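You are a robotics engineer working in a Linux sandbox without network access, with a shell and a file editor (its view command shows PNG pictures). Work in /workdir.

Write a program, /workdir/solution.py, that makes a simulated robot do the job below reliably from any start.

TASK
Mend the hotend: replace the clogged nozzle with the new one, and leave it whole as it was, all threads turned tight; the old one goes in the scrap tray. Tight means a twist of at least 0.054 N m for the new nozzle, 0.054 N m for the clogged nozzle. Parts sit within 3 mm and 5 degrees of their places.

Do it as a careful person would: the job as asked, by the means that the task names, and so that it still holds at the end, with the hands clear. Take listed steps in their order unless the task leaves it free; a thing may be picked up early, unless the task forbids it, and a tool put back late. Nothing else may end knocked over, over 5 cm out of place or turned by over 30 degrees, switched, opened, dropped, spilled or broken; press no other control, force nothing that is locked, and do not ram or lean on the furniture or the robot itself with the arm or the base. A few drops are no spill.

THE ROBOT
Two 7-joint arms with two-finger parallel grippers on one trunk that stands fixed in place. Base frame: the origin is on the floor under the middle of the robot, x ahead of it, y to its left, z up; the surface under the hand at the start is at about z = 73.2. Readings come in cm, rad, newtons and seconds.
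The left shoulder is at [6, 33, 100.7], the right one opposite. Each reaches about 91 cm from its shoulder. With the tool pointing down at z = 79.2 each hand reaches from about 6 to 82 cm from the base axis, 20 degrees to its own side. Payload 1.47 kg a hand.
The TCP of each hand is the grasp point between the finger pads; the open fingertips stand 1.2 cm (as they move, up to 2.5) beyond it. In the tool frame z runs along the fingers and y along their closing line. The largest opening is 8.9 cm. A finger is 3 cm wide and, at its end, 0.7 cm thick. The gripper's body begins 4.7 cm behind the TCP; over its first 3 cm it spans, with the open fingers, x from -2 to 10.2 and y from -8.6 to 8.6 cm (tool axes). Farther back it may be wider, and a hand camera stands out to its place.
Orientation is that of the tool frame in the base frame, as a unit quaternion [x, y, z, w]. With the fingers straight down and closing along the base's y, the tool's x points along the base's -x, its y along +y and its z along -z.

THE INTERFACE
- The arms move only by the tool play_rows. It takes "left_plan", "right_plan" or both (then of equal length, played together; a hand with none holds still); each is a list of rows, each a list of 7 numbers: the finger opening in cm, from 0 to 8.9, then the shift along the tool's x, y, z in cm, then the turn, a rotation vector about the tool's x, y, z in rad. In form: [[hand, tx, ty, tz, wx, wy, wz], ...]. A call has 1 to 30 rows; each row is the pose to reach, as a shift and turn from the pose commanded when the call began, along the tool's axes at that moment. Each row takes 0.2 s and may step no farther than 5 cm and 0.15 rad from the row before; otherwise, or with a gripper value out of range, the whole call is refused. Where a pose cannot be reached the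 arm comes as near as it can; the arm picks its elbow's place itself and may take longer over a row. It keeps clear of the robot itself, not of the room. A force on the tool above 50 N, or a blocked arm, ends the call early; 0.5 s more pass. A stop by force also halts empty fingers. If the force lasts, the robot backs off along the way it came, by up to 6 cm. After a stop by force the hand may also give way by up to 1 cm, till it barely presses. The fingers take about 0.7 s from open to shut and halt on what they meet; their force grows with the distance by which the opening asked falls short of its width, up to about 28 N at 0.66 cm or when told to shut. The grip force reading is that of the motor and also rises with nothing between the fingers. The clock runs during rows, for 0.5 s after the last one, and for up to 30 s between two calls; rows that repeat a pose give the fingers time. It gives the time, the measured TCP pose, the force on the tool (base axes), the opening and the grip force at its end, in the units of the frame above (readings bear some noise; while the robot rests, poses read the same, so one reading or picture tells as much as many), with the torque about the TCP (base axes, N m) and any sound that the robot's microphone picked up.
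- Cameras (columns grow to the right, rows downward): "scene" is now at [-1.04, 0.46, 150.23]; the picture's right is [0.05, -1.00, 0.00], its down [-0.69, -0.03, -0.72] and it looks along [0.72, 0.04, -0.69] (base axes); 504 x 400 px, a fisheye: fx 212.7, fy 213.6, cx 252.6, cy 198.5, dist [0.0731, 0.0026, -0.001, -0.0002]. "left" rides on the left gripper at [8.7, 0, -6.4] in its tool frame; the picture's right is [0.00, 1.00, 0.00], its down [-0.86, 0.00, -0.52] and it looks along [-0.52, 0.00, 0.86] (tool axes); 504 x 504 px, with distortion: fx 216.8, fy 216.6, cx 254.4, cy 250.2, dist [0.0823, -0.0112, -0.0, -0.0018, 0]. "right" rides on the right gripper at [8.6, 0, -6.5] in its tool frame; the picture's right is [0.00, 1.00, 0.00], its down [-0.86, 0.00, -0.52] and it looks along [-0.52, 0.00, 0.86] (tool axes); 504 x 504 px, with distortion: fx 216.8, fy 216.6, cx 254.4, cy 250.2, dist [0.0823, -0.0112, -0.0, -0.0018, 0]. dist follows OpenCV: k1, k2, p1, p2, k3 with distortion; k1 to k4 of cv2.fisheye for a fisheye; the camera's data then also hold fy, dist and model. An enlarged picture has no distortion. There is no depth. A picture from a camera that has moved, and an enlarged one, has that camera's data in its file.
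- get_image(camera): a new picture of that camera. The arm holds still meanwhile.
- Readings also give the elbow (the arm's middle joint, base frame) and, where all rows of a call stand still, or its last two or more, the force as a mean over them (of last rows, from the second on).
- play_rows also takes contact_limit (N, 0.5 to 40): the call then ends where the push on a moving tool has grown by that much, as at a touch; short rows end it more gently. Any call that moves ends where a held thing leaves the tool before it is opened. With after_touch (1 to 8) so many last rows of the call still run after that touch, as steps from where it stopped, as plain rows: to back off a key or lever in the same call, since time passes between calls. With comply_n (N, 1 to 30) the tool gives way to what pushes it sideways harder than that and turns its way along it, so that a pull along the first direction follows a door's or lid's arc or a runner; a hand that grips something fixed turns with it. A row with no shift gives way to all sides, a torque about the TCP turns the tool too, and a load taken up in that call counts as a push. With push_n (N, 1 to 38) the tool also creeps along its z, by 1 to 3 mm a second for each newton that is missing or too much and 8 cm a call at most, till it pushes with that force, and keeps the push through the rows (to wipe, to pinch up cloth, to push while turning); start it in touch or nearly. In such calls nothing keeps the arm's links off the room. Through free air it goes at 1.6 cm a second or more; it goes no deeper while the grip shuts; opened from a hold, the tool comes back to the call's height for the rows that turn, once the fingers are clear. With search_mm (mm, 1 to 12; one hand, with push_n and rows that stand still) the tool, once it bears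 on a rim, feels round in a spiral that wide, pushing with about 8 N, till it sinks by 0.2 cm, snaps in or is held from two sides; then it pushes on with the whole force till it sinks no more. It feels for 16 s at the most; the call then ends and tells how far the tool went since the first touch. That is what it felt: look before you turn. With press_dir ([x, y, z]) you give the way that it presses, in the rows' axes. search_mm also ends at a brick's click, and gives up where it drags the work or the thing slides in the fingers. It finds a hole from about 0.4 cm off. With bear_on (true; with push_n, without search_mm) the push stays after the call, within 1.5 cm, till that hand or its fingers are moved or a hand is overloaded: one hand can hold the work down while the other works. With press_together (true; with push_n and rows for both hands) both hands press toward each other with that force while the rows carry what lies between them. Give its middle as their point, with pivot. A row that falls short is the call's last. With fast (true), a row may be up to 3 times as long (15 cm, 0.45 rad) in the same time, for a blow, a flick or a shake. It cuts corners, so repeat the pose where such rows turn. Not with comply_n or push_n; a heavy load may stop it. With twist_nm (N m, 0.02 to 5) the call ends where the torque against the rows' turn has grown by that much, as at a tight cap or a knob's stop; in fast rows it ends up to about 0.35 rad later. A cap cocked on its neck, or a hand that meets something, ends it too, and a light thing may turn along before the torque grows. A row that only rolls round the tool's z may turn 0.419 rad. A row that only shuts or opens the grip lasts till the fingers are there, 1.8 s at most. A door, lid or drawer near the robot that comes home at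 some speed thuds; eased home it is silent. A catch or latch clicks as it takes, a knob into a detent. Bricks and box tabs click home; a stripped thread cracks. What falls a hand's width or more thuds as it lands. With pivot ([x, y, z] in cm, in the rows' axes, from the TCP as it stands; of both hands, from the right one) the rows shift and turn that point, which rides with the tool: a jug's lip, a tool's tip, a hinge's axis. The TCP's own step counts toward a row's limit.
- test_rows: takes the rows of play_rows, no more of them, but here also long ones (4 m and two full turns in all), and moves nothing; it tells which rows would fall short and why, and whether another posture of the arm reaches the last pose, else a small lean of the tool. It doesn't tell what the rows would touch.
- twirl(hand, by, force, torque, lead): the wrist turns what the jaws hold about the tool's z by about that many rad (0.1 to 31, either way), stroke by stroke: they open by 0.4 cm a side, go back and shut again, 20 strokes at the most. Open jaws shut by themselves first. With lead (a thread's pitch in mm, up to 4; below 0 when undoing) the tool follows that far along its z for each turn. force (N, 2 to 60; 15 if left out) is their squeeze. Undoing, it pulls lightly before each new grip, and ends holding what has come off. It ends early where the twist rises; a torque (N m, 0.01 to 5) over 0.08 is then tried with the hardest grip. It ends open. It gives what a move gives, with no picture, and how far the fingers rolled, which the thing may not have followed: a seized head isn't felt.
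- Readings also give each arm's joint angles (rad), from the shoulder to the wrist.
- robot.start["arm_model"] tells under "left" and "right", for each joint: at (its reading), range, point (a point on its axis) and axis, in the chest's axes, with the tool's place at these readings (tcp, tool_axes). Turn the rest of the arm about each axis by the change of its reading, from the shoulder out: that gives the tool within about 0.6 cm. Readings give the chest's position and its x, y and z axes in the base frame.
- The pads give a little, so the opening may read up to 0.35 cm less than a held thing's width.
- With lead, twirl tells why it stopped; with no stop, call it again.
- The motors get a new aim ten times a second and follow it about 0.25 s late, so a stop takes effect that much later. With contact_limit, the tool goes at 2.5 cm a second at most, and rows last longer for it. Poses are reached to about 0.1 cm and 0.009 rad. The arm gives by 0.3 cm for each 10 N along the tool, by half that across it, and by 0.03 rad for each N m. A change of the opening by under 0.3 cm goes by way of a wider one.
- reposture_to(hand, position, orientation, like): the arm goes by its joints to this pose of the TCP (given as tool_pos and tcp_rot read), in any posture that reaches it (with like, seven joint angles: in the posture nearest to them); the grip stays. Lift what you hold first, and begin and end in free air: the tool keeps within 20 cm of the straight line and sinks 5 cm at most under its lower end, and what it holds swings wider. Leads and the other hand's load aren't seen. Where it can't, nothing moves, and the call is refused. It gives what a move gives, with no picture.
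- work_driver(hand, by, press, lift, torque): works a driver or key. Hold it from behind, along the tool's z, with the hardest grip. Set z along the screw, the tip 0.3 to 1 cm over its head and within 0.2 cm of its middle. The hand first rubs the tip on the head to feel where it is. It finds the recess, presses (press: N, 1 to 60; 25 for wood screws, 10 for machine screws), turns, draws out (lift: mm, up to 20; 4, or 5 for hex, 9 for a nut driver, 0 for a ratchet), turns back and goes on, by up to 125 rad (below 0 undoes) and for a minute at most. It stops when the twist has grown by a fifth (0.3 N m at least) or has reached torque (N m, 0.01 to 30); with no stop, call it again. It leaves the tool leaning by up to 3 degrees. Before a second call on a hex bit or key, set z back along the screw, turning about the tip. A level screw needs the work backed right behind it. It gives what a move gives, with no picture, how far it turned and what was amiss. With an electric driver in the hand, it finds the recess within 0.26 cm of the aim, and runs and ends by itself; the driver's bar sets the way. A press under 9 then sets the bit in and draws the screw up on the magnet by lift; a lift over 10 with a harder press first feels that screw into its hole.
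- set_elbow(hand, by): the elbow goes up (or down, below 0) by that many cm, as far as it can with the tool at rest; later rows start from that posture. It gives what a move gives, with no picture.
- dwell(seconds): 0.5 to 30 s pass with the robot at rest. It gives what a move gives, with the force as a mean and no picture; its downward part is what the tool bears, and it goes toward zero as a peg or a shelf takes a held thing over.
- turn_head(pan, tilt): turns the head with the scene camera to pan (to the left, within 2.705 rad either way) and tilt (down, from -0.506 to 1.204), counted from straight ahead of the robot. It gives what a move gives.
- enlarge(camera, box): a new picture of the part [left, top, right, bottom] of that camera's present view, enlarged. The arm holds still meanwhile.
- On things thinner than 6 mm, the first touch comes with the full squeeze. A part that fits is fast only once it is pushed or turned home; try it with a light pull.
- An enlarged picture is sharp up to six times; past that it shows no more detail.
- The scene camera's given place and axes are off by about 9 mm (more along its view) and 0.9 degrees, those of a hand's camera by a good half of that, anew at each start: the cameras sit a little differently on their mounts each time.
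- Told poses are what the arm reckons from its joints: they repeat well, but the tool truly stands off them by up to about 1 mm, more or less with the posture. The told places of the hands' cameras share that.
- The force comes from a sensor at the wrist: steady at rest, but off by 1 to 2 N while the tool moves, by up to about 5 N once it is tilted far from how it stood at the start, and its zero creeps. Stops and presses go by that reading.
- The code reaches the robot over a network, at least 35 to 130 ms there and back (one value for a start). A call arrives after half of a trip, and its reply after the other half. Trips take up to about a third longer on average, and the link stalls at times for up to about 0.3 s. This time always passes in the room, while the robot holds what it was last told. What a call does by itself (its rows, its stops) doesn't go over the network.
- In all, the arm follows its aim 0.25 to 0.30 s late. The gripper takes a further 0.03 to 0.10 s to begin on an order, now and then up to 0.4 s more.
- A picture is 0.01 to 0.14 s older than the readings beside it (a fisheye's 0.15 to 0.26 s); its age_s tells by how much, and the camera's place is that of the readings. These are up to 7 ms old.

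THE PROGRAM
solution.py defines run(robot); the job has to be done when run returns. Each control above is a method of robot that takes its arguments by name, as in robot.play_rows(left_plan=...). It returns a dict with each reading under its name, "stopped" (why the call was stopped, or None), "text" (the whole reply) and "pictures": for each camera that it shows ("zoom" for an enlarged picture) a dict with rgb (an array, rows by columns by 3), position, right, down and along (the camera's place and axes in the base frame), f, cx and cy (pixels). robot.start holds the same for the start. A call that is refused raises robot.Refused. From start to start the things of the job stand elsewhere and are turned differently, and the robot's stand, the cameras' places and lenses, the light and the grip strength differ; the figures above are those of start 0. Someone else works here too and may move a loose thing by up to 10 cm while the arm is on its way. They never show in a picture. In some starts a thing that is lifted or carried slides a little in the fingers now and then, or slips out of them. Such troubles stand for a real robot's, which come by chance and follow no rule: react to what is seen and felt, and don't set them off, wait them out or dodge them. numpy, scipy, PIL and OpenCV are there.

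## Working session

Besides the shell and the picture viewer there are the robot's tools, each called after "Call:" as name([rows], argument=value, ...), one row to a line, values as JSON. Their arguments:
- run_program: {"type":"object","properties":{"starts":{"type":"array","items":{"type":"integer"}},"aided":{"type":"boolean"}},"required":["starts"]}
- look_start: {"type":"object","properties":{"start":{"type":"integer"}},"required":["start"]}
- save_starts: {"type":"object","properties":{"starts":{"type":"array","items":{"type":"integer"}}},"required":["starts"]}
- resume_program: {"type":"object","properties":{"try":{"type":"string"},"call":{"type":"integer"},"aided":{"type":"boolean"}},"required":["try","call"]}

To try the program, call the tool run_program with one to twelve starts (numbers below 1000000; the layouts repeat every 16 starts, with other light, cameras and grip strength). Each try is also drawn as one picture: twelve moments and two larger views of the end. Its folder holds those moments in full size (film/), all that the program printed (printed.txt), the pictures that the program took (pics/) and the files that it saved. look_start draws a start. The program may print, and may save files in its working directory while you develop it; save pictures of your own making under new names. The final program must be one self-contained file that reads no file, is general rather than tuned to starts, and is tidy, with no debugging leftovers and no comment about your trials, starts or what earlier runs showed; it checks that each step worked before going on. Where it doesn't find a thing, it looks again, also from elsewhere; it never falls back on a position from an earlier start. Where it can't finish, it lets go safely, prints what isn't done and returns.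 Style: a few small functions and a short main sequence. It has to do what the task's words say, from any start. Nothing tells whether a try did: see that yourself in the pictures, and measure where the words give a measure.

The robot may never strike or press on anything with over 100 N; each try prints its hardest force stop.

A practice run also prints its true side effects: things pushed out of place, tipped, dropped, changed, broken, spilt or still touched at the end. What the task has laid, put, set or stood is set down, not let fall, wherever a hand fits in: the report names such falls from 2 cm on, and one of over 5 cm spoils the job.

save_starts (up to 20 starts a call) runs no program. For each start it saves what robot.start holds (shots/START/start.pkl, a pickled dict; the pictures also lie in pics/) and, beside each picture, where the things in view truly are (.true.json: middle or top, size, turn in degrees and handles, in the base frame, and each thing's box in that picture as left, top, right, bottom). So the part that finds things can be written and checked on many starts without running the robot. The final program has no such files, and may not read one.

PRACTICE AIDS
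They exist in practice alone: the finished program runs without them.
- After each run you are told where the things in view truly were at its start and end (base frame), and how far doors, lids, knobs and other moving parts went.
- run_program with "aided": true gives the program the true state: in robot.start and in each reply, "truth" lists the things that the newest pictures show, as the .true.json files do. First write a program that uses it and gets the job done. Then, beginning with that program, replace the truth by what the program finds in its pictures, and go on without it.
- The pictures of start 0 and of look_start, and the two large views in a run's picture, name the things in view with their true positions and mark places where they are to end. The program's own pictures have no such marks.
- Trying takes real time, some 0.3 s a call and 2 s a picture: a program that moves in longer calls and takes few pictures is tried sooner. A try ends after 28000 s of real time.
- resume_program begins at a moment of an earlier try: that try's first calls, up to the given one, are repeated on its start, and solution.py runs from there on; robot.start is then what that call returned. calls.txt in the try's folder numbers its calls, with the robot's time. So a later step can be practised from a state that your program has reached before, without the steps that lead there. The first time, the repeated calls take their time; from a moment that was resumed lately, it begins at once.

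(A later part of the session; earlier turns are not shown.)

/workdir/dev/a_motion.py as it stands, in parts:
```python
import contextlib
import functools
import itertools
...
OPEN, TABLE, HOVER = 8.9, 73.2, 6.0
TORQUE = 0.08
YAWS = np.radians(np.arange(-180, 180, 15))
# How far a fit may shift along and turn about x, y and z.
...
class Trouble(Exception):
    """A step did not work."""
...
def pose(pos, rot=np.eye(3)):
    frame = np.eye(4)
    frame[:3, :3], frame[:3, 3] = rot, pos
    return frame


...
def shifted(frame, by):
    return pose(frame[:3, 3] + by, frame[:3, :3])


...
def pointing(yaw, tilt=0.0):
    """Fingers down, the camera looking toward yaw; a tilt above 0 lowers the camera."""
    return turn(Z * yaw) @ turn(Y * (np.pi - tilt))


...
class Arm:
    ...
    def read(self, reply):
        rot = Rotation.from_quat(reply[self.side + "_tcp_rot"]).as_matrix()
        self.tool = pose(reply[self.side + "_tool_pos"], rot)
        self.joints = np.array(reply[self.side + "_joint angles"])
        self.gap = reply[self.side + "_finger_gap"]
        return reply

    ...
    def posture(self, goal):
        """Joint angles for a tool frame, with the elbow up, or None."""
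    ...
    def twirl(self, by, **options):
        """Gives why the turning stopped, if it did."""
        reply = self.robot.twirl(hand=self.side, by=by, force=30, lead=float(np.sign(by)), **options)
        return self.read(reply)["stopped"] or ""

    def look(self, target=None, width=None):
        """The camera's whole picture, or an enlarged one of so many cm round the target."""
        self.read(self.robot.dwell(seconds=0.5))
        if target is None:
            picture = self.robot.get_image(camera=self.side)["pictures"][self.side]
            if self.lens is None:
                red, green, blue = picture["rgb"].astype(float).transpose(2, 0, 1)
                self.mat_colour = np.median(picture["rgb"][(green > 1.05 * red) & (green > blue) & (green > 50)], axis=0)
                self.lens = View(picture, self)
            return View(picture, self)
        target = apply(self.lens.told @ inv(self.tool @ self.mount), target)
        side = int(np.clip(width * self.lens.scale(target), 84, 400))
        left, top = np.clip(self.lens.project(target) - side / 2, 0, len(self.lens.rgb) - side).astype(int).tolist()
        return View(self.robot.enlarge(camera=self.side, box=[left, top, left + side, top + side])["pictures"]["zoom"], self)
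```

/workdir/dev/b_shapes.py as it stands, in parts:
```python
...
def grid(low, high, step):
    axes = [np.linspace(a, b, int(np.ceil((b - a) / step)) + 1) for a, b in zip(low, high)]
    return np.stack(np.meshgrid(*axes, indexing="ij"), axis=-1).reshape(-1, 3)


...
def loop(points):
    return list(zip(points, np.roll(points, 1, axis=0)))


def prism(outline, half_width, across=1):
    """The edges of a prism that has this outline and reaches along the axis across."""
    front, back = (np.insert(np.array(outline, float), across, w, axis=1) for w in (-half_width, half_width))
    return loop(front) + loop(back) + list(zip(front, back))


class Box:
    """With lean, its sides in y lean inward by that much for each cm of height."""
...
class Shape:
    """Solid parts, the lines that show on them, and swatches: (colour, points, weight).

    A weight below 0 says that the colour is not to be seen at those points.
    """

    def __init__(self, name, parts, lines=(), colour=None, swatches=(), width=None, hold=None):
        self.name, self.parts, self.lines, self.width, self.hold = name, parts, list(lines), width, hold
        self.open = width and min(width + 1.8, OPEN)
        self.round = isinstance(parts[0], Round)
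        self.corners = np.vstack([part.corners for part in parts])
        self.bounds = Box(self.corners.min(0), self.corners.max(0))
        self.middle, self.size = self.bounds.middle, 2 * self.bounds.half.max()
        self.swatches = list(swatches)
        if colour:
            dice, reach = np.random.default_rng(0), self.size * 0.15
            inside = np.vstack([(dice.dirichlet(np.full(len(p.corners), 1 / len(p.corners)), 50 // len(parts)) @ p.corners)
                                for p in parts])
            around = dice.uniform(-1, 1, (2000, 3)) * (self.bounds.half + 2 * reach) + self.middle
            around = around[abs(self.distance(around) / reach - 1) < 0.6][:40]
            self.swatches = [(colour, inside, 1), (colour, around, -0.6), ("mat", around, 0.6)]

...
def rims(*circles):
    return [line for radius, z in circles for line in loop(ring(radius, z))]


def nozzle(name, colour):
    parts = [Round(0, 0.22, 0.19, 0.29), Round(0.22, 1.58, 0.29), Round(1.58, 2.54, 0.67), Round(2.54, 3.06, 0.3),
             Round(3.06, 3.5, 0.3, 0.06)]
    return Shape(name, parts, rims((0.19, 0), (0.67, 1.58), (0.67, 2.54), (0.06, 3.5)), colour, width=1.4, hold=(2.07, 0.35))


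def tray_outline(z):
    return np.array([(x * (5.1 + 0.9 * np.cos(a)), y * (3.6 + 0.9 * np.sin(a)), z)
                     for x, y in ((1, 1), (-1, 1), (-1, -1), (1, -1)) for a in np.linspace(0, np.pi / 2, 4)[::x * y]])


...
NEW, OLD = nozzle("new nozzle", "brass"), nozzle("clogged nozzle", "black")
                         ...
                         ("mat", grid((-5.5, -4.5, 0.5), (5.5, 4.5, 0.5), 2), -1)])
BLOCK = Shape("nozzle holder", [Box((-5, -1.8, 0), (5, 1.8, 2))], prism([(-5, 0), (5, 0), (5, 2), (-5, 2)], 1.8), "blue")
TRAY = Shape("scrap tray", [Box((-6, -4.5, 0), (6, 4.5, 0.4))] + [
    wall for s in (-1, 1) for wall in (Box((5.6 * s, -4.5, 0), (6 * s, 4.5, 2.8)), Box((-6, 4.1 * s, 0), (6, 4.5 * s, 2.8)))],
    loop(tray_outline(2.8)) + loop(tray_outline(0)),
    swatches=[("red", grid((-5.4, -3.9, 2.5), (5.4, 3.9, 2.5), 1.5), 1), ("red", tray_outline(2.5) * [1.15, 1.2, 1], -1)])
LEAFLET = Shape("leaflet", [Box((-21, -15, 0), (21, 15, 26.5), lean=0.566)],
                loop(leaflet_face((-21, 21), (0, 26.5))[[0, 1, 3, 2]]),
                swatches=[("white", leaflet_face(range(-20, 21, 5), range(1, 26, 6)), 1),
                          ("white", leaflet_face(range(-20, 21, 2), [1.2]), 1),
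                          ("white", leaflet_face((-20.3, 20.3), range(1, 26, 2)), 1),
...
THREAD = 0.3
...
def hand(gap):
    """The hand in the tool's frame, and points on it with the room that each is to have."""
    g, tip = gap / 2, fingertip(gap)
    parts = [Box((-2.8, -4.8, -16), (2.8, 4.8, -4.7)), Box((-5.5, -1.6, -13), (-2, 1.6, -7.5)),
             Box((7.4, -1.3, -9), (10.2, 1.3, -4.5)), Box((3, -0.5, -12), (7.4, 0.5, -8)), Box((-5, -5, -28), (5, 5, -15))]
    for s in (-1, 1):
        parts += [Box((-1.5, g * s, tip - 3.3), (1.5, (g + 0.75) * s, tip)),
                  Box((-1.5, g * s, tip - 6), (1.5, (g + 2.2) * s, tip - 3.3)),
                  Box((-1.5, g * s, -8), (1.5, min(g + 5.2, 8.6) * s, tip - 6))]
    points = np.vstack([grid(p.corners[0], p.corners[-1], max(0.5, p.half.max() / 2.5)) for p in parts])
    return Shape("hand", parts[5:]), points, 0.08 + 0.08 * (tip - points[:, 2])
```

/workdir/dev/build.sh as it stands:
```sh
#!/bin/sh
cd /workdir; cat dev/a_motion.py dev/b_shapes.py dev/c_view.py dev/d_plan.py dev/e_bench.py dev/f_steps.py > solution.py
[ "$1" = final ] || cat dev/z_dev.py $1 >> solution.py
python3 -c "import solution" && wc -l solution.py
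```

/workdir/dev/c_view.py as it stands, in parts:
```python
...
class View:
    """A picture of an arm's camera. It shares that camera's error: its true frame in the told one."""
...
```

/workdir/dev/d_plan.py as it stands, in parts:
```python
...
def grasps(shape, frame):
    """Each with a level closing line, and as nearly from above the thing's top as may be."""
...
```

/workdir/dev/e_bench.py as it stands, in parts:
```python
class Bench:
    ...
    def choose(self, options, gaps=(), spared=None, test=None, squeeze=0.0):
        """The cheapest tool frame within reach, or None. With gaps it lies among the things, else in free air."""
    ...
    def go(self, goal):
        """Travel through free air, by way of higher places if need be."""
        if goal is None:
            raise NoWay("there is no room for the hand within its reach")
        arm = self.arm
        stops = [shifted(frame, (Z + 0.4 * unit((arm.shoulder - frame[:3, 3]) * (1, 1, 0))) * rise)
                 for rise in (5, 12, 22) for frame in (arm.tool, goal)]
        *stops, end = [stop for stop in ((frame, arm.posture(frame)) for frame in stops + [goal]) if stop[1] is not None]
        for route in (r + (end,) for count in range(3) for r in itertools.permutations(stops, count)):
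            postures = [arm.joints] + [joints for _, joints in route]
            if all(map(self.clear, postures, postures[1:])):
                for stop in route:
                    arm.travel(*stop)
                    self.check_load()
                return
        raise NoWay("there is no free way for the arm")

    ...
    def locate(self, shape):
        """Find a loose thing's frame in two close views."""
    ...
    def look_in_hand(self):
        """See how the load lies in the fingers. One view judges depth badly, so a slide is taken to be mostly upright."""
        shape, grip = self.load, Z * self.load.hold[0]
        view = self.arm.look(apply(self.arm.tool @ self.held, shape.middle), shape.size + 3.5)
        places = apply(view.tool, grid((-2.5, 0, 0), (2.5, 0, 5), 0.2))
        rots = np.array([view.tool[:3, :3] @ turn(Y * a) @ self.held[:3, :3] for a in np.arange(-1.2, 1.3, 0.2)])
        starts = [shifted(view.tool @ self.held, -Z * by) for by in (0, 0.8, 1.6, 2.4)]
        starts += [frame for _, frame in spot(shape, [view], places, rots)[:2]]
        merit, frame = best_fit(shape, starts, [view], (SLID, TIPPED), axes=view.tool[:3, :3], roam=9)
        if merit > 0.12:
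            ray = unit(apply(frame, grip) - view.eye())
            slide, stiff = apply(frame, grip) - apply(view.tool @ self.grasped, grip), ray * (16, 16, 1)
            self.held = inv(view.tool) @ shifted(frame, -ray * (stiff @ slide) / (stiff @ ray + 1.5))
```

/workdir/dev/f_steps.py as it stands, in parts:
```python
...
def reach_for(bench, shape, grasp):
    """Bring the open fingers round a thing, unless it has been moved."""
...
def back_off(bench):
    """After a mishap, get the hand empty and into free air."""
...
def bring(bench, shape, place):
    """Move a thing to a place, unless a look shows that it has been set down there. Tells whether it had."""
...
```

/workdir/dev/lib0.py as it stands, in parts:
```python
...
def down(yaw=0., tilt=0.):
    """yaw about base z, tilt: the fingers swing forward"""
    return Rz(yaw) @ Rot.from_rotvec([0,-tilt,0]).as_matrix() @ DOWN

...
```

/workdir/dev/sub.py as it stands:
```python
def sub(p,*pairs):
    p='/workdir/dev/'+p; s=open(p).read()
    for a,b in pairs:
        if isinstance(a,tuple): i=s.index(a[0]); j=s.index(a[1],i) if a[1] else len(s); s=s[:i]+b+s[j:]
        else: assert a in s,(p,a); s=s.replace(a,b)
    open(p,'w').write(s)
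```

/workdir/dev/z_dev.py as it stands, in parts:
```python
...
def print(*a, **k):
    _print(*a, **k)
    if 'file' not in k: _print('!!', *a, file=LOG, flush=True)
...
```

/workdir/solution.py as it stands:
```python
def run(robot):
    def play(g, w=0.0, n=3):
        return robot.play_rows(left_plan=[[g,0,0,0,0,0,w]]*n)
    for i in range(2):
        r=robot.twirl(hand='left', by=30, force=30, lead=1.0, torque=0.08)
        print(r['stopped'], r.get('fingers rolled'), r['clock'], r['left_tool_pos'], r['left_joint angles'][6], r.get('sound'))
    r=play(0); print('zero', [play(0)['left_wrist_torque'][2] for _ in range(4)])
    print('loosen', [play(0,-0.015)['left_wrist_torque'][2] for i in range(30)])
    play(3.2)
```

```bash
cd /workdir && cat dev/f_steps.py dev/z_dev.py; cat dev/sub.py dev/lg.sh
```

```text
# Places for a held thing: each gives the tool frames that put it there.

def on_table(bench, shape, held, leans=((0, 0), (5, np.pi / 2), (5, -np.pi / 2))):
    free = np.minimum(bench.space, distance(bench.others(shape), bench.mat + Z) - 1)
    costs = 0.1 * np.maximum(11 - free, 0) + 0.01 * norm(bench.mat - bench.things[HOTEND][:3, 3], axis=1)
    costs += 0.04 * np.maximum(22 - bench.away_from(LEAFLET, bench.mat), 0)
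    places = []
    for _ in range(6):
        best = costs.argmin()
        places.append((costs[best], np.r_[bench.mat[best, :2], bench.table]))
        costs[norm(bench.mat - bench.mat[best], axis=1) < 6] = np.inf
    return placings(shape, held, places, [(0, yaw) for yaw in YAWS[::2]], leans)


def upright_on_table(bench, shape, held):
    return on_table(bench, shape, held, [(0, 0)])


def in_tray(bench, shape, held):
    places = [(0.1 * norm(p), apply(bench.things[TRAY], p + 0.4 * Z)) for p in grid((-2.5, -1, 0), (2.5, 1, 0), 2.4)]
    leans = [(lean ** 2, lean) for lean in np.radians(np.arange(-105, 106, 15))]
    return placings(shape, held, places, [(0, yaw) for yaw in YAWS[::2]], leans)


def on_seat(bench, shape, held):
    """A part goes back turned as it was; a nozzle, or a part that is held askew, in any turn that fits."""
    seat, turns = bench.seats[shape], YAWS if shape.round else (0, np.pi)
    spins = [(0.02 * abs(by), heading(seat) + by) for by in (turns if shape is NEW or held[2, 2] > -0.8 else [0])]
    heights = (THREAD, THREAD + 0.4) if shape is NEW else [0]
    return placings(shape, held, [(2 * height, apply(seat, Z * height)) for height in heights], spins, [(0, 0)])


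def is_seated(bench, shape, frame, within=0.25):
    *aside, height = frame[:3, 3] - bench.seats[shape][:3, 3]
    return norm(aside) < within and -within < height < within + THREAD * (shape is NEW) and frame[2, 2] > np.cos(0.07)


# The steps.

def survey(bench):
    """Raise both hands, find the hotend, choose the arm, true up its camera and find the other things."""
    arms = bench.arm, bench.idle
    for arm in arms:
        for place in (arm.tool[0, 3], 0.9 * arm.tool[1, 3], 122), (45, 21 * np.sign(arm.shoulder[1]), 128):
            arm.move(pose(place, pointing(0)), step=4)
    for tilt in (0, 0.3, -0.3):
        for arm in arms * bool(tilt):
            arm.move(pose(arm.tool[:3, 3], pointing(0, tilt)))
        wide = [arm.look() for arm in arms]
        bench.map_mat(wide)
        merit, hotend = bench.sight_in_any(HOTEND, wide)
        if merit > 0.04:
            break
    else:
        raise Trouble("the hotend is not to be found")
    leaflet = bench.sight(LEAFLET, wide)[1]
    if norm(arms[0].shoulder - hotend[:3, 3]) - 0.3 * norm(arms[0].shoulder - leaflet[:3, 3]) > \
            norm(arms[1].shoulder - hotend[:3, 3]) - 0.3 * norm(arms[1].shoulder - leaflet[:3, 3]):
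        bench.idle, bench.arm = arms
        wide.reverse()
    leaflet = spot(LEAFLET, wide[:1], apply(leaflet, LEAFLET.middle + grid((-11, -3, 0), (11, 3, 0), 0.4)),
                   leaflet[:3, :3] @ np.array([turn(Z * by) for by in np.radians(np.arange(-10, 11))]))[0][1]
    close = [arm.look(hotend[:3, 3], 70) for arm in (bench.arm, bench.idle)]
    bench.things = {HOTEND: hotend, LEAFLET: leaflet, IDLE_HAND: bench.idle.tool}
    calibrate(bench, shifted(bench.sight(HOTEND, close[:1])[1], Z * SEAT_HEIGHTS[DUCT]))
    bench.things[LEAFLET] = fit(LEAFLET, leaflet, wide[:1], ON_TABLE)[1]
    for shape in BLOCK, TRAY:
        share, frame = fit(shape, bench.sight(shape, close[:1])[1], close[:1], ON_TABLE, roam=6)
        if share > 0.3:
            bench.things[shape] = frame
    merit, frame = bench.sight_in_any(NEW, close)
    if merit > 0.04:
        bench.things[NEW] = frame


def calibrate(bench, duct):
    """Views of the duct from all round give both its frame and the camera's true place on the hand."""
    arm, views = bench.arm, []
    bench.things[DUCT] = duct
    home = np.arctan2(*(arm.shoulder - duct[:3, 3])[1::-1])
    for yaw, tilt in np.radians([(135, 0), (90, 20), (45, 0), (-45, 0), (-90, 20), (-135, 0)]):
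        tool = bench.choose([(up, pose(duct[:3, 3] + Z * (up + 6 * tilt), pointing(home + yaw, tilt))) for up in (8, 10, 13)])
        if tool is not None:
            bench.go(tool)
            views.append(arm.look(apply(duct, DUCT.middle), 13))
    if len(views) < 3:
        raise Trouble("the hotend is out of reach")
    frame = match_outline(DUCT, duct, views)
    for roam in 40, 20, 0:
        share, frame = fit(DUCT, frame, views, [1, 1, 1, 0, 0, 0.1], roam=roam, calibrate=True)
    if share < 0.25:
        raise Trouble("the fan duct is not as it should be")
    hotend = shifted(frame, -Z * SEAT_HEIGHTS[DUCT])
    bench.table, bench.things[HOTEND] = hotend[2, 3], hotend
    bench.seats = {shape: shifted(hotend, Z * height) for shape, height in SEAT_HEIGHTS.items()}
    bench.things.update({shape: bench.seats[shape] for shape in (DUCT, COVER, OLD)})


def reach_for(bench, shape, grasp):
    """Bring the open fingers round a thing, unless it has been moved."""
    arm = bench.arm
    arm.grip(shape.open)
    bench.go(None if grasp is None else shifted(grasp, Z * HOVER))
    if not bench.still_there(shape):
        raise Trouble(f"the {shape.name} has moved")
    arm.move(shifted(grasp, Z * 0.5), step=0.5, contact_limit=4)
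    if apart(arm.tool, grasp)[0] < 0.8:
        arm.move(grasp, step=0.15, contact_limit=3)
    if apart(arm.tool, grasp)[0] > 0.3:
        raise Trouble(f"the fingers met something on the way to the {shape.name}")


def take(bench, shape, place):
    """Grasp a located thing so that it can go to the place, and lift it. Gives the place that the grasp suits."""
    arm, frame = bench.arm, bench.things[shape]
    gaps, mounted = (shape.width, shape.open), is_seated(bench, shape, frame, 0.45)
    for squeeze, place in [*itertools.product((0, 0.25), (place, upright_on_table)), (0.25, on_table)]:
        grasp = bench.choose(grasps(shape, frame), gaps, shape, lambda tool: bench.choose(
            place(bench, shape, squared(shape, inv(tool) @ frame)), gaps, shape, squeeze=squeeze) is not None, squeeze)
        if grasp is not None:
            break
    reach_for(bench, shape, grasp)
    arm.grip(0)
    if abs(arm.gap - shape.width) > 0.35:
        raise Trouble(f"the fingers missed the {shape.name}")
    held = squared(shape, inv(arm.tool) @ frame)
    if shape in (OLD, NEW) and mounted:
        unscrew(bench, shape)
    bench.load, bench.grasped, bench.held = shape, held, held
    del bench.things[shape]
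    bench.move(shifted(arm.tool, Z * HOVER), step=0.6)
    return place


def unscrew(bench, shape):
    for _ in range(5):
        why = bench.arm.twirl(-25)
        if "come off" in why:
            return
        if "nothing" in why:
            break
    raise Trouble(f"the {shape.name} did not come off its thread")


def put(bench, place):
    """Take the load to the place, lower it till it bears and let go."""
    shape = bench.load
    for _ in range(4):
        goal = bench.choose(place(bench, shape, bench.held), (shape.width, shape.open), squeeze=0.4)
        bench.go(None if goal is None else shifted(goal, Z * HOVER))
        if place is not in_tray or bench.still_there(TRAY):
            break
        bench.locate(TRAY)
    else:
        raise Trouble("the scrap tray does not stay in its place")
    target = goal @ bench.held
    bench.look_in_hand()
    if place is on_seat:
        feel_home(bench, pose(bench.seats[shape][:3, 3], target[:3, :3]), *FITS[shape])
    else:
        lower(bench, target, 0.8, 2.5)
    let_go(bench)


def lower(bench, target, height, push):
    """Lower the load from this height over its target till it bears. Gives where it is, from the target."""
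    goal = target @ inv(bench.held)
    if not bench.move(shifted(goal, Z * height), step=0.5, contact_limit=push + 2):
        bench.arm.settle(shifted(goal, Z * height))
    bench.move(shifted(goal, -Z * 2.5), step=0.15, contact_limit=push)
    return bench.arm.tool[:3, 3] - goal[:3, 3]


def feel_home(bench, target, push, rims):
    """Try where the part is most likely to go in, given each rim that it has passed or caught on."""
    offsets = grid((-0.3, -0.3, 0), (0.3, 0.3, 0), 0.02)
    belief = np.exp(-(norm(offsets, axis=1) / 0.09) ** 2) + 0.005
    fits, height = norm(offsets[:, None] - offsets, axis=2) < rims[-1][1], rims[0][0]
    for _ in range(12):
        aim = offsets[(fits @ belief).argmax()]
        *aside, height = aim + lower(bench, shifted(target, aim), height + 0.35, push)
        if height < rims[-1][0] - 0.33:
            return
        for level, play in rims:
            passed = height < level - 0.33
            belief *= np.where((norm(offsets[:, :2] - aside, axis=1) < play) == passed, 1, 0.1)
            if not passed:
                break
        bench.move(shifted(bench.arm.tool, Z * 0.35))
        bench.look_in_hand()
    raise Trouble(f"the {bench.load.name} does not go down into its place")


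def let_go(bench):
    arm, shape = bench.arm, bench.load
    bench.things[shape], bench.load = arm.tool @ bench.held, None
    arm.grip(shape.open)
    bench.move(shifted(arm.tool, Z * HOVER), step=1)


def back_off(bench):
    """After a mishap, get the hand empty and into free air."""
    if not bench.load:
        bench.arm.grip(min(bench.arm.gap + 1.8, OPEN))
    bench.rise()
    if bench.load:
        put(bench, on_table)


def is_at(bench, shape, place):
    frame = bench.locate(shape)
    middle = apply(frame, shape.middle)
    if place is on_table:
        return bench.away_from(HOTEND, middle)[0] > shape.size / 2 + 1
    if place is in_tray:
        return np.all(abs(apply(inv(bench.things[TRAY]), middle)) < (5.5, 4, 2.8))
    return is_seated(bench, shape, frame)


def bring(bench, shape, place):
    """Move a thing to a place, unless a look shows that it has been set down there. Tells whether it had."""
    if place is in_tray:
        bench.locate(TRAY)
    if is_at(bench, shape, place) and (place is on_table or shape not in bench.fallen):
        return True
    bench.fallen.discard(shape)
    put(bench, take(bench, shape, place))
    return False


def screw_in(bench):
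    """Set the new nozzle on its thread and turn it till the twist rises. Tells whether it is then right down."""
    if not bring(bench, NEW, on_seat):
        return False
    upright = [option for option in grasps(NEW, shifted(bench.seats[NEW], Z * THREAD)) if option[0] < 0.01]
    reach_for(bench, NEW, bench.choose(upright, (NEW.width, NEW.open), NEW, squeeze=0.25))
    for _ in range(4):
        why = bench.arm.twirl(30, torque=TORQUE)
        if why:
            break
    if "torque asked for" not in why:
        raise Trouble("the new nozzle does not get tight")
    back_off(bench)
    if bench.locate(NEW)[2, 3] - bench.seats[NEW][2, 3] < 0.75 * THREAD:
        return True
    put(bench, take(bench, NEW, on_seat))
    return False


def withdraw(bench):
    """Set down whatever is still held right below, and take the hand well clear of the hotend."""
    if bench.load:
        bench.move(shifted(bench.arm.tool, Z * (bench.table - bench.arm.tool[2, 3])), step=0.5, contact_limit=3)
        let_go(bench)
    bench.go(bench.choose(viewpoints(apply(bench.seats[DUCT], Z * 8), 24, bench.arm.mount)))


def insist(bench, step, *arguments):
    """Repeat a step till it tells that its end is reached."""
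    for _ in range(10):
        try:
            if step(bench, *arguments):
                return
        except (Trouble, bench.arm.robot.Refused) as trouble:
            print(f"Trying again: {trouble}.")
            with contextlib.suppress(Trouble, bench.arm.robot.Refused):
                back_off(bench)
            if bench.load:
                break
    raise Trouble("it would not work")


STEPS = [("take off the fan duct", bring, DUCT, on_table), ("take off the heater cover", bring, COVER, on_table),
         ("put the clogged nozzle in the scrap tray", bring, OLD, in_tray), ("screw in the new nozzle", screw_in),
         ("refit the heater cover", bring, COVER, on_seat), ("refit the fan duct", bring, DUCT, on_seat)]


def run(robot):
    bench, left = Bench(robot), list(STEPS)
    try:
        survey(bench)
        while left:
            insist(bench, *left[0][1:])
            left.pop(0)
        print("The hotend is mended.")
    except (Trouble, robot.Refused) as trouble:
        print(f"Stopped: {trouble}. Not done: {'; '.join(step[0] for step in left)}.")
    if bench.seats:
        with contextlib.suppress(Trouble, robot.Refused):
            withdraw(bench)


import pickle, time, os
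np.set_printoptions(suppress=True, precision=2, linewidth=200)
DBG = dict(n=0, calls=0, truth={}, bench=None, clock=0)
def _wrap(owner, name, after=None, before=None):
    old = owner[name] if isinstance(owner, dict) else getattr(owner, name)
    def new(*a, **k):
        if before: before(*a, **k)
        t = time.process_time(); r = old(*a, **k); DBG['dt'] = time.process_time() - t
        if after: after(r, *a, **k)
        return r
    if isinstance(owner, dict): owner[name] = new
    else: setattr(owner, name, new)
def log(*a): print('[%d %.0f]' % (DBG['calls'], DBG['clock']), *a, file=LOG, flush=True)
LOG = open('log.txt', 'w') if os.getcwd() != '/workdir' else None
_print = print
def print(*a, **k):
    _print(*a, **k)
    if 'file' not in k: _print('!!', *a, file=LOG, flush=True)
class Spy:
    def __init__(s, robot): s.r = robot
    def __getattr__(s, k):
        f = getattr(s.r, k)
        if k in ('start', 'Refused'): return f
        def g(**kw):
            DBG['calls'] += 1
            try: r = f(**kw)
            except s.r.Refused as e: DBG['calls'] -= 1; log('    refused', k, str(e)[:100]); raise
            DBG['clock'] = r.get('clock', DBG['clock']); DBG['last'] = r
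            if 'clock' in r: DBG['read'] = r
            for t in r.get('truth') or []: DBG['truth'][t['name']] = t
            if k in ('get_image', 'enlarge'): DBG['pic'] = list(r['pictures'].values())[0]
            if k == 'twirl' or r.get('stopped') or r.get('sound'):
                side = DBG['bench'].arm.side
                if 'as much as was asked' not in str(r.get('stopped')) or kw.get('contact_limit') in (4, 4.5, 7, 16): log('   ', k, kw.get('contact_limit', ''), 'stopped:', str(r.get('stopped'))[:150], r.get('fingers rolled', ''), 'z', r[side + '_tool_pos'][2], 'F', r[side + '_wrist_force'], 'gap', r[side + '_finger_gap'])
            return r
        return g
def _looked(v, arm, *a):
    DBG['n'] += 1; v.n = DBG['n']; b = DBG['bench']
    pickle.dump(dict(pic=DBG['pic'], tool=v.tool, mount=arm.mount, gap=arm.gap, err=arm.camera_error.copy(), mat=arm.mat_colour, truth=DBG['last'].get('truth'), side=arm.side,
        things={s.name: f for s, f in b.things.items()}, table=b.table), open('v%03d.pkl' % v.n, 'wb'))
_wrap(Arm, 'look', _looked)
def _err(shape, F):
    t = DBG['truth'].get(shape.name)
    return '%s %s' % (apply(F, shape.middle) - t['centre'], t.get('tilt')) if t and 'centre' in t else ''
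def _best(r, shape, starts, views, slacks, **k):
    m, F = r; kind = 'hand' if 'axes' in k else 'fit'
    extra = 'slid %s' % (apply(inv(views[0].tool) @ F, Z * shape.hold[0]) - apply(DBG['bench'].grasped, Z * shape.hold[0])) if kind == 'hand' else ''
    log(' ', kind, shape.name, 'v', [v.n for v in views], 'merit %.2f' % m, 'at', F[:3, 3], 'axis', F[:3, 2], 'hd %.0f' % np.degrees(heading(F)), 'shift', apply(F, shape.middle) - apply(starts[0], shape.middle), extra, 'err', _err(shape, F), '%.1fs' % DBG['dt'])
    pickle.dump((shape.name, starts, [v.n for v in views], F, m), open('f%03d.pkl' % views[-1].n, 'wb'))
_wrap(globals(), 'best_fit', _best)
_wrap(Bench, 'sight', lambda r, b, shape, views, *a, **k: log('  sight', shape.name, [v.n for v in views], '%.2f' % r[0], r[1][:3, 3], '%.0f' % np.degrees(heading(r[1])), '%.1fs' % DBG['dt']))
_wrap(globals(), 'fit', lambda r, shape, *a, **k: log('  fit', shape.name, '%.2f' % r[0], r[1][:3, 3], '%.1f' % np.degrees(heading(r[1]))) if k.get('calibrate') or k.get('roam') == 6 or shape is LEAFLET else None)
def _ori(T): return 'yaw %.0f tilt %.0f' % (np.degrees(np.arctan2(-T[0, 1], T[1, 1]) * 1), np.degrees(np.arcsin(-T[2, 0])))
_wrap(globals(), 'reach_for', before=lambda b, s, g: log('reach', s.name, None if g is None else '%s %s room %.2f' % (g[:3, 3], _ori(g), b.room(g, s.open, s))))
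_wrap(globals(), 'let_go', before=lambda b: log('let go', b.load.name, (b.arm.tool @ b.held)[:3, 3], _ori(b.arm.tool)))
_wrap(Bench, 'choose', lambda r, *a, **k: log('  slow choose %.1fs' % DBG['dt']) if DBG['dt'] > 3 else None)
_wrap(Bench, '__init__', lambda r, b, robot: DBG.update(bench=b))
_wrap(globals(), 'insist', before=lambda b, step, *a: log('=====', step.__name__, *[getattr(x, 'name', None) or x.__name__ for x in a]))
_wrap(globals(), 'lower', lambda r, b, target, h, push: log('   lower', b.load.name, 'aim', target[:2, 3], 'got', r, 'F', DBG['read'][b.arm.side + '_wrist_force']))
_wrap(Bench, 'look_in_hand', lambda r, b: log('      held', apply(b.held, Z * b.load.hold[0]), 'pitch %.1f' % np.degrees(np.arctan2(-b.held[0, 2], -b.held[2, 2])), 'err', _err(b.load, b.arm.tool @ b.held)))
_run = run
def run(robot):
    _run(Spy(robot)); log('end')
def sub(p,*pairs):
    p='/workdir/dev/'+p; s=open(p).read()
    for a,b in pairs:
        if isinstance(a,tuple): i=s.index(a[0]); j=s.index(a[1],i) if a[1] else len(s); s=s[:i]+b+s[j:]
        else: assert a in s,(p,a); s=s.replace(a,b)
    open(p,'w').write(s)
#!/bin/sh
# lg.sh RUN from to [pattern] : log lines between two call numbers, shortened
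awk -v a=$2 -v b=$3 '{ if ($0 ~ /^\[/) { n=substr($1,2)+0 }; if (n>=a && n<=b) print }' /workdir/runs/$1/log.txt | grep -E "${4:-.}" | sed -E 's/ +/ /g; s/\[ /[/g; s/ \]/]/g; s/ [0-9.]+s$//; s/^\[([0-9]+) [0-9]+\]/\1/; s/clogged nozzle/OLD/; s/new nozzle/NEW/; s/heater cover/COV/; s/fan duct/DUCT/; s/axis \[-?0\. -?0\. 1\.\]//' | cut -c1-200
```

```bash
cd /workdir; cat runs/*/log.txt | grep -E "twirl" | sed -E 's/^\[[0-9 ]+\] +//; s/ -?[0-9.]+ z .*//; s/ z [0-9].*//' | sort | uniq -c | sort -rn | head -20; cat runs/03[01]*/printed.txt | cut -c1-330 | tail -30
```

```text
     58 twirl  stopped: None
     43 twirl  stopped: it has come off its thread and is still held
     36 twirl  stopped: the twist at the wrist rose to the torque asked for
[59.0, -2.44, 83.72] 2.07 [0.06, 0.05, 0.01] -1.414 clock: 461.8
left_tool_pos: [59.0, -2.44, 83.72]
left_tcp_rot: [-0.472, 0.882, -0.003, 0.003]
left_wrist_force: [0.4, -0.4, 0.3]
left_mean force: [0.51, -0.49, 0.39]
left_wrist_torque: [0.06, 0.05, 0.01]
left_finger_gap: 2.07
left_gripper_force: 0.1
left_joint angles: [0.332, 0.726, 0.354, 1.428, -0.276, 1.028, -1.414]
left_elbow: [27.3, 23.69, 119.4]
right_tool_pos: [45.05, -20.98, 127.93]
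right_tcp_rot: [0.0, 1.0, 0.0, 0.0]
right_wrist_force: [0.2, 0.1, 0.7]
right_mean force: [0.05, 0.1, 0.68]
right_wrist_torque: [-0.01, 0.05, 0.02]
right_finger_gap: 8.87
right_gripper_force: 0.1
right_joint
shut [0.07, 0.05, 0.01] 1.39
loosen [(0.014, -0.07), (0.028, -0.07), (0.044, -0.05), (0.058, -0.07), (0.072, -0.04), (0.086, -0.06), (0.096, -0.05), (0.11, -0.05), (0.126, -0.05), (0.14, -0.04), (0.156, -0.04), (0.166, -0.03), (0.182, -0.04), (0.198, -0.01), (0.211, -0.03), (0.222, -0.02), (0.238, -0.02), (0.248, -0.02), (0.266, 0.0), (0.281, -0.01), (0.292
tighten [(0.402, 0.01), (0.383, 0.02), (0.367, 0.01), (0.346, 0.02), (0.327, 0.02), (0.307, 0.02), (0.292, 0.03), (0.267, 0.03), (0.252, 0.03), (0.236, 0.03), (0.217, 0.03), (0.199, 0.05), (0.18, 0.04), (0.161, 0.06), (0.143, 0.06), (0.124, 0.06), (0.103, 0.07), (0.088, 0.06), (0.072, 0.08), (0.049, 0.08), (0.033, 0.07), (0.009,
the twist at the wrist rose to the torque asked for 0.035 473.2 [59.01, -2.44, 83.7] -1.461 None
the twist at the wrist rose to the torque asked for 0.017 484.6 [59.04, -2.41, 83.69] -1.517 None
zero [0.01, 0.01, 0.01, 0.01]
loosen [-0.08, -0.07, 0.0, -0.07, -0.09, -0.06, -0.08, -0.07, -0.06, -0.06, -0.05, -0.06, -0.04, -0.06, -0.04, -0.05, -0.03, -0.04, -0.04, -0.03, -0.03, -0.01, -0.02, 0.0, -0.02, -0.01, -0.01, -0.01, -0.01, -0.01]
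```

```bash
cd /workdir && python3 - <<'E'
exec(open('dev/sub.py').read())
sub('f_steps.py',
(('def screw_in(bench):','    back_off(bench)\n    if bench.locate(NEW)'),'''def tighten(bench):
    """Turn the new nozzle till two calls in a row stop at the torque."""
    stops = 0
    for torque in TORQUES:
        stops = stops + 1 if "torque asked for" in bench.arm.twirl(30, torque=torque) else 0
        if stops == 2:
            return
    raise Trouble("the new nozzle does not get tight")


def screw_in(bench):
    """Set the new nozzle on its thread and turn it tight. Tells whether it is then right down."""
    if not bring(bench, NEW, on_seat):
        return False
    upright = [option for option in grasps(NEW, shifted(bench.seats[NEW], Z * THREAD)) if option[0] < 0.01]
    reach_for(bench, NEW, bench.choose(upright, (NEW.width, NEW.open), NEW, squeeze=0.25))
    tighten(bench)
'''))
sub('a_motion.py',
('import contextlib\n','''"""Mend the hotend: duct and cover off, clogged nozzle into the scrap tray, new nozzle in and tight, cover and duct on.

Things are found by colour and measured by laying their edges on enlarged pictures of the working hand's camera.
A step is repeated till a look shows that it has worked. Lengths are in cm, angles in rad, frames are 4 x 4 matrices.
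"""
import contextlib
'''),
('TORQUE = 0.08\n','''# The twist asked for in each call, in N m. The lower one is for a weak grip; it too is over the 0.054 that is tight.
TORQUES = [0.08] * 4 + [0.068] * 3
'''))
E
dev/build.sh final; awk 'length>120{print FILENAME": "FNR": "length}' dev/[a-f]_[mspvb]*.py | grep -v b_view; python3 -m pyflakes solution.py; python3 -m black --version; python3 - <<'E'
import re,collections,ast
s=open('/workdir/solution.py').read()
t=ast.parse(s)
names=collections.Counter(re.findall(r'[A-Za-z_]\w*',s))
defs=[n.name for n in ast.walk(t) if isinstance(n,(ast.FunctionDef,ast.ClassDef))]+[n.id for n in ast.walk(t) if isinstance(n,ast.Name) and isinstance(n.ctx,ast.Store)]+[n.attr for n in ast.walk(t) if isinstance(n,ast.Attribute) and isinstance(n.ctx,ast.Store)]+[n.arg for n in ast.walk(t) if isinstance(n,ast.arg)]
print([d for d in set(defs) if names[d]<2])
print([c for c in ('mat','white','teal','red','blue','brass','black','bright') if s.count('"%s"'%c)<2])
E
```

```text
1091 solution.py
dev/a_motion.py: 184: 121
dev/a_motion.py: 190: 125
dev/b_shapes.py: 75: 123
dev/b_shapes.py: 110: 125
dev/b_shapes.py: 137: 121
dev/b_shapes.py: 139: 126
dev/b_shapes.py: 141: 122
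dev/b_shapes.py: 162: 123
dev/e_bench.py: 67: 121
dev/e_bench.py: 183: 122
dev/f_steps.py: 84: 126
['run']
[]
python3.13: No module named pyflakes
python3.13: No module named black
```

```bash
cd /workdir && python3 - <<'E'
exec(open('dev/sub.py').read())
sub('a_motion.py',
('''                self.mat_colour = np.median(picture["rgb"][(green > 1.05 * red) & (green > blue) & (green > 50)], axis=0)
''','''                greenish = (green > 1.05 * red) & (green > blue) & (green > 50)
                self.mat_colour = np.median(picture["rgb"][greenish], axis=0)
'''),
('''        return View(self.robot.enlarge(camera=self.side, box=[left, top, left + side, top + side])["pictures"]["zoom"], self)
''','''        reply = self.robot.enlarge(camera=self.side, box=[left, top, left + side, top + side])
        return View(reply["pictures"]["zoom"], self)
'''))
sub('b_shapes.py',
('''            inside = np.vstack([(dice.dirichlet(np.full(len(p.corners), 1 / len(p.corners)), 50 // len(parts)) @ p.corners)
                                for p in parts])
''','''            inside = np.vstack([dice.dirichlet(np.full(len(c), 1 / len(c)), 50 // len(parts)) @ c
                                for c in (part.corners for part in parts)])
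'''),
('''    return Shape(name, parts, rims((0.19, 0), (0.67, 1.58), (0.67, 2.54), (0.06, 3.5)), colour, width=1.4, hold=(2.07, 0.35))
''','''    lines = rims((0.19, 0), (0.67, 1.58), (0.67, 2.54), (0.06, 3.5))
    return Shape(name, parts, lines, colour, width=1.4, hold=(2.07, 0.35))
'''),
(('BLOCK = Shape','LEAFLET = Shape'),'''BLOCK = Shape("nozzle holder", [Box((-5, -1.8, 0), (5, 1.8, 2))],
              prism([(-5, 0), (5, 0), (5, 2), (-5, 2)], 1.8), "blue")
TRAY = Shape("scrap tray", [Box((-6, -4.5, 0), (6, 4.5, 0.4)),
                            Box((-5.6, -4.5, 0), (-6, 4.5, 2.8)), Box((-6, -4.1, 0), (6, -4.5, 2.8)),
                            Box((5.6, -4.5, 0), (6, 4.5, 2.8)), Box((-6, 4.1, 0), (6, 4.5, 2.8))],
             loop(tray_outline(2.8)) + loop(tray_outline(0)),
             swatches=[("red", grid((-5.4, -3.9, 2.5), (5.4, 3.9, 2.5), 1.5), 1),
                       ("red", tray_outline(2.5) * [1.15, 1.2, 1], -1)])
'''),
('''             Box((7.4, -1.3, -9), (10.2, 1.3, -4.5)), Box((3, -0.5, -12), (7.4, 0.5, -8)), Box((-5, -5, -28), (5, 5, -15))]
''','''             Box((7.4, -1.3, -9), (10.2, 1.3, -4.5)), Box((3, -0.5, -12), (7.4, 0.5, -8)),
             Box((-5, -5, -28), (5, 5, -15))]
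'''),
('''    A weight below 0 says that the colour is not to be seen at those points.
''','''    A weight below 0 says that the colour is not to be seen at those points. A thing to be grasped has a width
    between the fingers and a hold: (height of the grip, how far past it the fingertips reach).
'''),
('''def prism(outline, half_width, across=1):
    """The edges of a prism that has this outline and reaches along the axis across."""
    front, back = (np.insert(np.array(outline, float), across, w, axis=1) for w in (-half_width, half_width))
''','''def prism(outline, half_width):
    """The edges of a prism that has this outline in x and z."""
    front, back = (np.insert(np.array(outline, float), 1, y, axis=1) for y in (-half_width, half_width))
'''))
sub('e_bench.py',
('''        *stops, end = [stop for stop in ((frame, arm.posture(frame)) for frame in stops + [goal]) if stop[1] is not None]
        for route in (r + (end,) for count in range(3) for r in itertools.permutations(stops, count)):
''','''        stops = [(frame, arm.posture(frame)) for frame in stops + [goal]]
        *stops, end = [stop for stop in stops if stop[1] is not None]
        for route in (r + (end,) for count in range(3) for r in itertools.permutations(stops, count)):
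'''),
('''"""See how the load lies in the fingers. One view judges depth badly, so a slide is taken to be mostly upright."""''',
'''"""See how the load lies in the fingers. One view judges depth badly, so a slide is taken as mostly upright."""'''))
sub('f_steps.py',
('''        tool = bench.choose([(up, pose(duct[:3, 3] + Z * (up + 6 * tilt), pointing(home + yaw, tilt))) for up in (8, 10, 13)])
''','''        rot = pointing(home + yaw, tilt)
        tool = bench.choose([(up, pose(duct[:3, 3] + Z * (up + 6 * tilt), rot)) for up in (8, 10, 13)])
'''),
(('    if norm(arms[0].shoulder - hotend','        bench.idle, bench.arm = arms'),'''    left, right = (norm(a.shoulder - hotend[:3, 3]) - 0.3 * norm(a.shoulder - leaflet[:3, 3]) for a in arms)
    if left > right:
'''))
E
dev/build.sh final; awk 'length>120{print FILENAME": "FNR": "length}' solution.py
```

```text
1101 solution.py
```

Call:
run_program(starts=[208,209,210,211,212,213,214,215])

```text
start 208: the program ran to its end; ended at 619 s after 261 calls; force stops 0; side effects: none; picture: runs/032_start208/film.png
truly, at the start (base frame, cm): new nozzle middle [47.7, -7.2, 73.9], turned 66.0 degrees; heater cover middle [59.0, -2.5, 81.0], turned -180.0 degrees; fan duct middle [59.0, -2.5, 80.8], turned -180.0 degrees; clogged nozzle middle [59.0, -2.5, 81.2], turned -180.0 degrees; scrap top [74.3, -1.4, 73.6], turned -148.0 degrees; hotend leaflet middle [65.7, -33.2, 86.5], turned -178.0 degrees
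truly, at the end (base frame, cm): new nozzle middle [59.0, -2.5, 81.2], turned 118.0 degrees; heater cover middle [59.0, -2.5, 81.0], turned -179.0 degrees; fan duct middle [59.0, -2.5, 80.8], turned -180.0 degrees; clogged nozzle middle [73.4, -1.1, 74.3], turned 28.0 degrees; scrap top [74.4, -1.4, 73.6], turned -148.0 degrees; scrap tray middle [74.4, -1.4, 74.6], turned -148.0 degrees; hotend leaflet middle [65.7, -33.2, 86.5], turned -178.0 degrees; terminal plug middle [98.2, -3.3, 75.0], turned -180.0 degrees
The hotend is mended.

start 209: the program ran to its end; ended at 602 s after 258 calls; force stops 0; side effects: none; picture: runs/032_start209/film.png
truly, at the start (base frame, cm): new nozzle middle [47.6, -9.0, 74.9], turned -52.0 degrees; heater cover middle [59.0, 2.5, 81.0], turned -180.0 degrees; fan duct middle [59.0, 2.5, 80.8], turned -180.0 degrees; scrap top [72.0, 11.0, 73.6], turned 163.0 degrees; hotend leaflet middle [62.6, -28.6, 86.5], turned 171.0 degrees
truly, at the end (base frame, cm): new nozzle middle [59.0, 2.5, 81.2], turned -50.0 degrees; heater cover middle [59.0, 2.5, 81.0], turned -178.0 degrees; fan duct middle [59.0, 2.5, 80.8], turned -180.0 degrees; clogged nozzle middle [73.1, 11.8, 75.3], turned -122.0 degrees; scrap top [72.1, 11.0, 73.6], turned 163.0 degrees; scrap tray middle [72.1, 11.0, 74.6], turned 163.0 degrees; hotend leaflet middle [62.6, -28.6, 86.5], turned 171.0 degrees; terminal plug middle [98.2, 1.7, 75.0], turned -180.0 degrees
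Trying again: the heater cover slipped out of the fingers.
The hotend is mended.

start 210: the program ran to its end; ended at 573 s after 251 calls; force stops 0; side effects: none; picture: runs/032_start210/film.png
truly, at the start (base frame, cm): new nozzle middle [79.4, -21.3, 74.9], turned -131.0 degrees; heater cover middle [72.5, -16.0, 81.0], turned -90.0 degrees; fan duct middle [72.5, -16.0, 80.8], turned -90.0 degrees; scrap top [63.0, 2.6, 73.6], turned -78.0 degrees; scrap tray middle [63.0, 2.6, 74.6], turned -78.0 degrees
truly, at the end (base frame, cm): new nozzle middle [72.5, -16.0, 81.2], turned -128.0 degrees; heater cover middle [72.5, -16.0, 81.0], turned -91.0 degrees; fan duct middle [72.5, -16.0, 80.8], turned -90.0 degrees; clogged nozzle middle [64.2, 1.9, 75.3], turned -2.0 degrees; scrap top [63.0, 2.6, 73.6], turned -78.0 degrees; scrap tray middle [63.0, 2.6, 74.6], turned -78.0 degrees; hotend leaflet middle [96.5, -21.2, 86.5], turned -104.0 degrees
The hotend is mended.

start 211: the program ran to its end; ended at 593 s after 251 calls; force stops 0; side effects: none; picture: runs/032_start211/film.png
truly, at the start (base frame, cm): new nozzle middle [79.9, -35.3, 74.9], turned 117.0 degrees; heater cover middle [72.5, -26.0, 81.0], turned -90.0 degrees; fan duct middle [72.5, -26.0, 80.8], turned -90.0 degrees; scrap top [66.3, -3.9, 73.6], turned -81.0 degrees; scrap tray middle [66.3, -3.9, 74.6], turned -81.0 degrees; flat fuse middle [68.3, 16.0, 75.0], turned 0.0 degrees; terminal plug middle [73.4, 13.2, 75.0], turned -90.0 degrees; flat fuse middle [68.3, 22.0, 75.0], turned 0.0 degrees; terminal plug middle [73.4, 19.0, 74.9], turned -90.0 degrees
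truly, at the end (base frame, cm): new nozzle middle [72.5, -26.0, 81.2], turned 121.0 degrees; heater cover middle [72.5, -26.0, 81.0], turned -90.0 degrees; fan duct middle [72.5, -26.0, 80.8], turned -90.0 degrees; clogged nozzle middle [67.3, -4.6, 75.3], turned 0.0 degrees; scrap top [66.3, -3.9, 73.6], turned -81.0 degrees; hotend leaflet middle [96.5, -34.1, 86.5], turned -96.0 degrees; scrap tray middle [66.3, -3.9, 74.6], turned -81.0 degrees
The hotend is mended.

start 212: the program ran to its end; ended at 620 s after 272 calls; force stops 0; side effects: none; picture: runs/032_start212/film.png
truly, at the start (base frame, cm): new nozzle middle [38.7, 3.7, 75.3], turned 101.0 degrees; heater cover middle [59.0, 2.5, 81.0], turned -180.0 degrees; fan duct middle [59.0, 2.5, 80.8], turned -180.0 degrees; scrap top [74.9, 11.0, 73.6], turned -179.0 degrees
truly, at the end (base frame, cm): new nozzle middle [59.0, 2.5, 81.2], turned 103.0 degrees; heater cover middle [59.0, 2.5, 81.0], turned 179.0 degrees; fan duct middle [59.0, 2.5, 80.8], turned -180.0 degrees; clogged nozzle middle [74.0, 10.0, 75.3], turned 179.0 degrees; scrap top [74.9, 11.0, 73.6], turned -179.0 degrees; scrap tray middle [74.9, 11.0, 74.6], turned -179.0 degrees; hotend leaflet middle [69.5, -26.6, 86.5], turned -173.0 degrees; terminal plug middle [98.2, 1.7, 75.0], turned 180.0 degrees
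The hotend is mended.

start 213: the program ran to its end; ended at 662 s after 283 calls; force stops 0; side effects: none; picture: runs/032_start213/film.png
truly, at the start (base frame, cm): new nozzle middle [46.5, -8.6, 74.9], turned 13.0 degrees; heater cover middle [59.0, 2.5, 81.0], turned -180.0 degrees; fan duct middle [59.0, 2.5, 80.8], turned -180.0 degrees; clogged nozzle middle [59.0, 2.5, 81.2], turned -180.0 degrees; scrap top [75.3, 0.2, 73.6], turned -162.0 degrees; hotend leaflet middle [57.5, -26.2, 86.5], turned 171.0 degrees; scrap tray middle [75.3, 0.2, 74.6], turned -162.0 degrees
truly, at the end (base frame, cm): new nozzle middle [59.0, 2.5, 81.2], turned 19.0 degrees; heater cover middle [59.0, 2.5, 81.0], turned 179.0 degrees; fan duct middle [59.0, 2.5, 80.8], turned 0.0 degrees; clogged nozzle middle [73.4, 1.4, 74.3], turned -149.0 degrees; scrap top [75.3, 0.2, 73.6], turned -162.0 degrees; scrap tray middle [75.3, 0.2, 74.6], turned -162.0 degrees; hotend leaflet middle [57.5, -26.2, 86.5], turned 171.0 degrees; terminal plug middle [98.2, 1.7, 75.0], turned -180.0 degrees
Trying again: the fan duct slipped out of the fingers.
The hotend is mended.

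start 214: the program ran to its end; ended at 654 s after 292 calls; force stops 0; side effects: none; picture: runs/032_start214/film.png
truly, at the start (base frame, cm): new nozzle middle [47.6, 0.3, 74.9], turned 148.0 degrees; fan duct middle [59.0, 2.5, 80.8], turned -180.0 degrees; scrap top [66.1, 12.2, 73.6], turned 158.0 degrees; scrap tray middle [66.1, 12.2, 74.6], turned 158.0 degrees; hotend leaflet middle [72.4, -19.6, 86.5], turned -176.0 degrees
truly, at the end (base frame, cm): new nozzle middle [59.0, 2.5, 81.2], turned 151.0 degrees; heater cover middle [59.0, 2.5, 81.0], turned 157.0 degrees; fan duct middle [59.0, 2.5, 80.8], turned 180.0 degrees; clogged nozzle middle [67.2, 13.0, 75.3], turned -122.0 degrees; scrap top [66.1, 12.2, 73.6], turned 158.0 degrees; scrap tray middle [66.1, 12.2, 74.6], turned 158.0 degrees; hotend leaflet middle [72.4, -19.6, 86.5], turned -176.0 degrees; terminal plug middle [98.2, 1.7, 75.0], turned -180.0 degrees
Trying again: the fingers missed the heater cover.
The hotend is mended.

start 215: the program ran to its end; ended at 594 s after 250 calls; force stops 0; side effects: none; picture: runs/032_start215/film.png
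truly, at the start (base frame, cm): new nozzle middle [53.2, 14.9, 74.9], turned -121.0 degrees; heater cover middle [59.0, 2.5, 81.0], turned -180.0 degrees; fan duct middle [59.0, 2.5, 80.8], turned -180.0 degrees; scrap top [72.3, 10.3, 73.6], turned -147.0 degrees; hotend leaflet middle [63.7, -18.7, 86.5], turned -176.0 degrees; scrap tray middle [72.3, 10.3, 74.6], turned -147.0 degrees
truly, at the end (base frame, cm): new nozzle middle [59.0, 2.5, 81.2], turned -119.0 degrees; heater cover middle [59.0, 2.5, 81.0], turned -180.0 degrees; fan duct middle [59.0, 2.5, 80.8], turned -180.0 degrees; clogged nozzle middle [72.0, 9.0, 75.3], turned -92.0 degrees; scrap top [72.3, 10.3, 73.6], turned -147.0 degrees; hotend leaflet middle [63.7, -18.7, 86.5], turned -176.0 degrees; scrap tray middle [72.3, 10.3, 74.6], turned -147.0 degrees
The hotend is mended.
```

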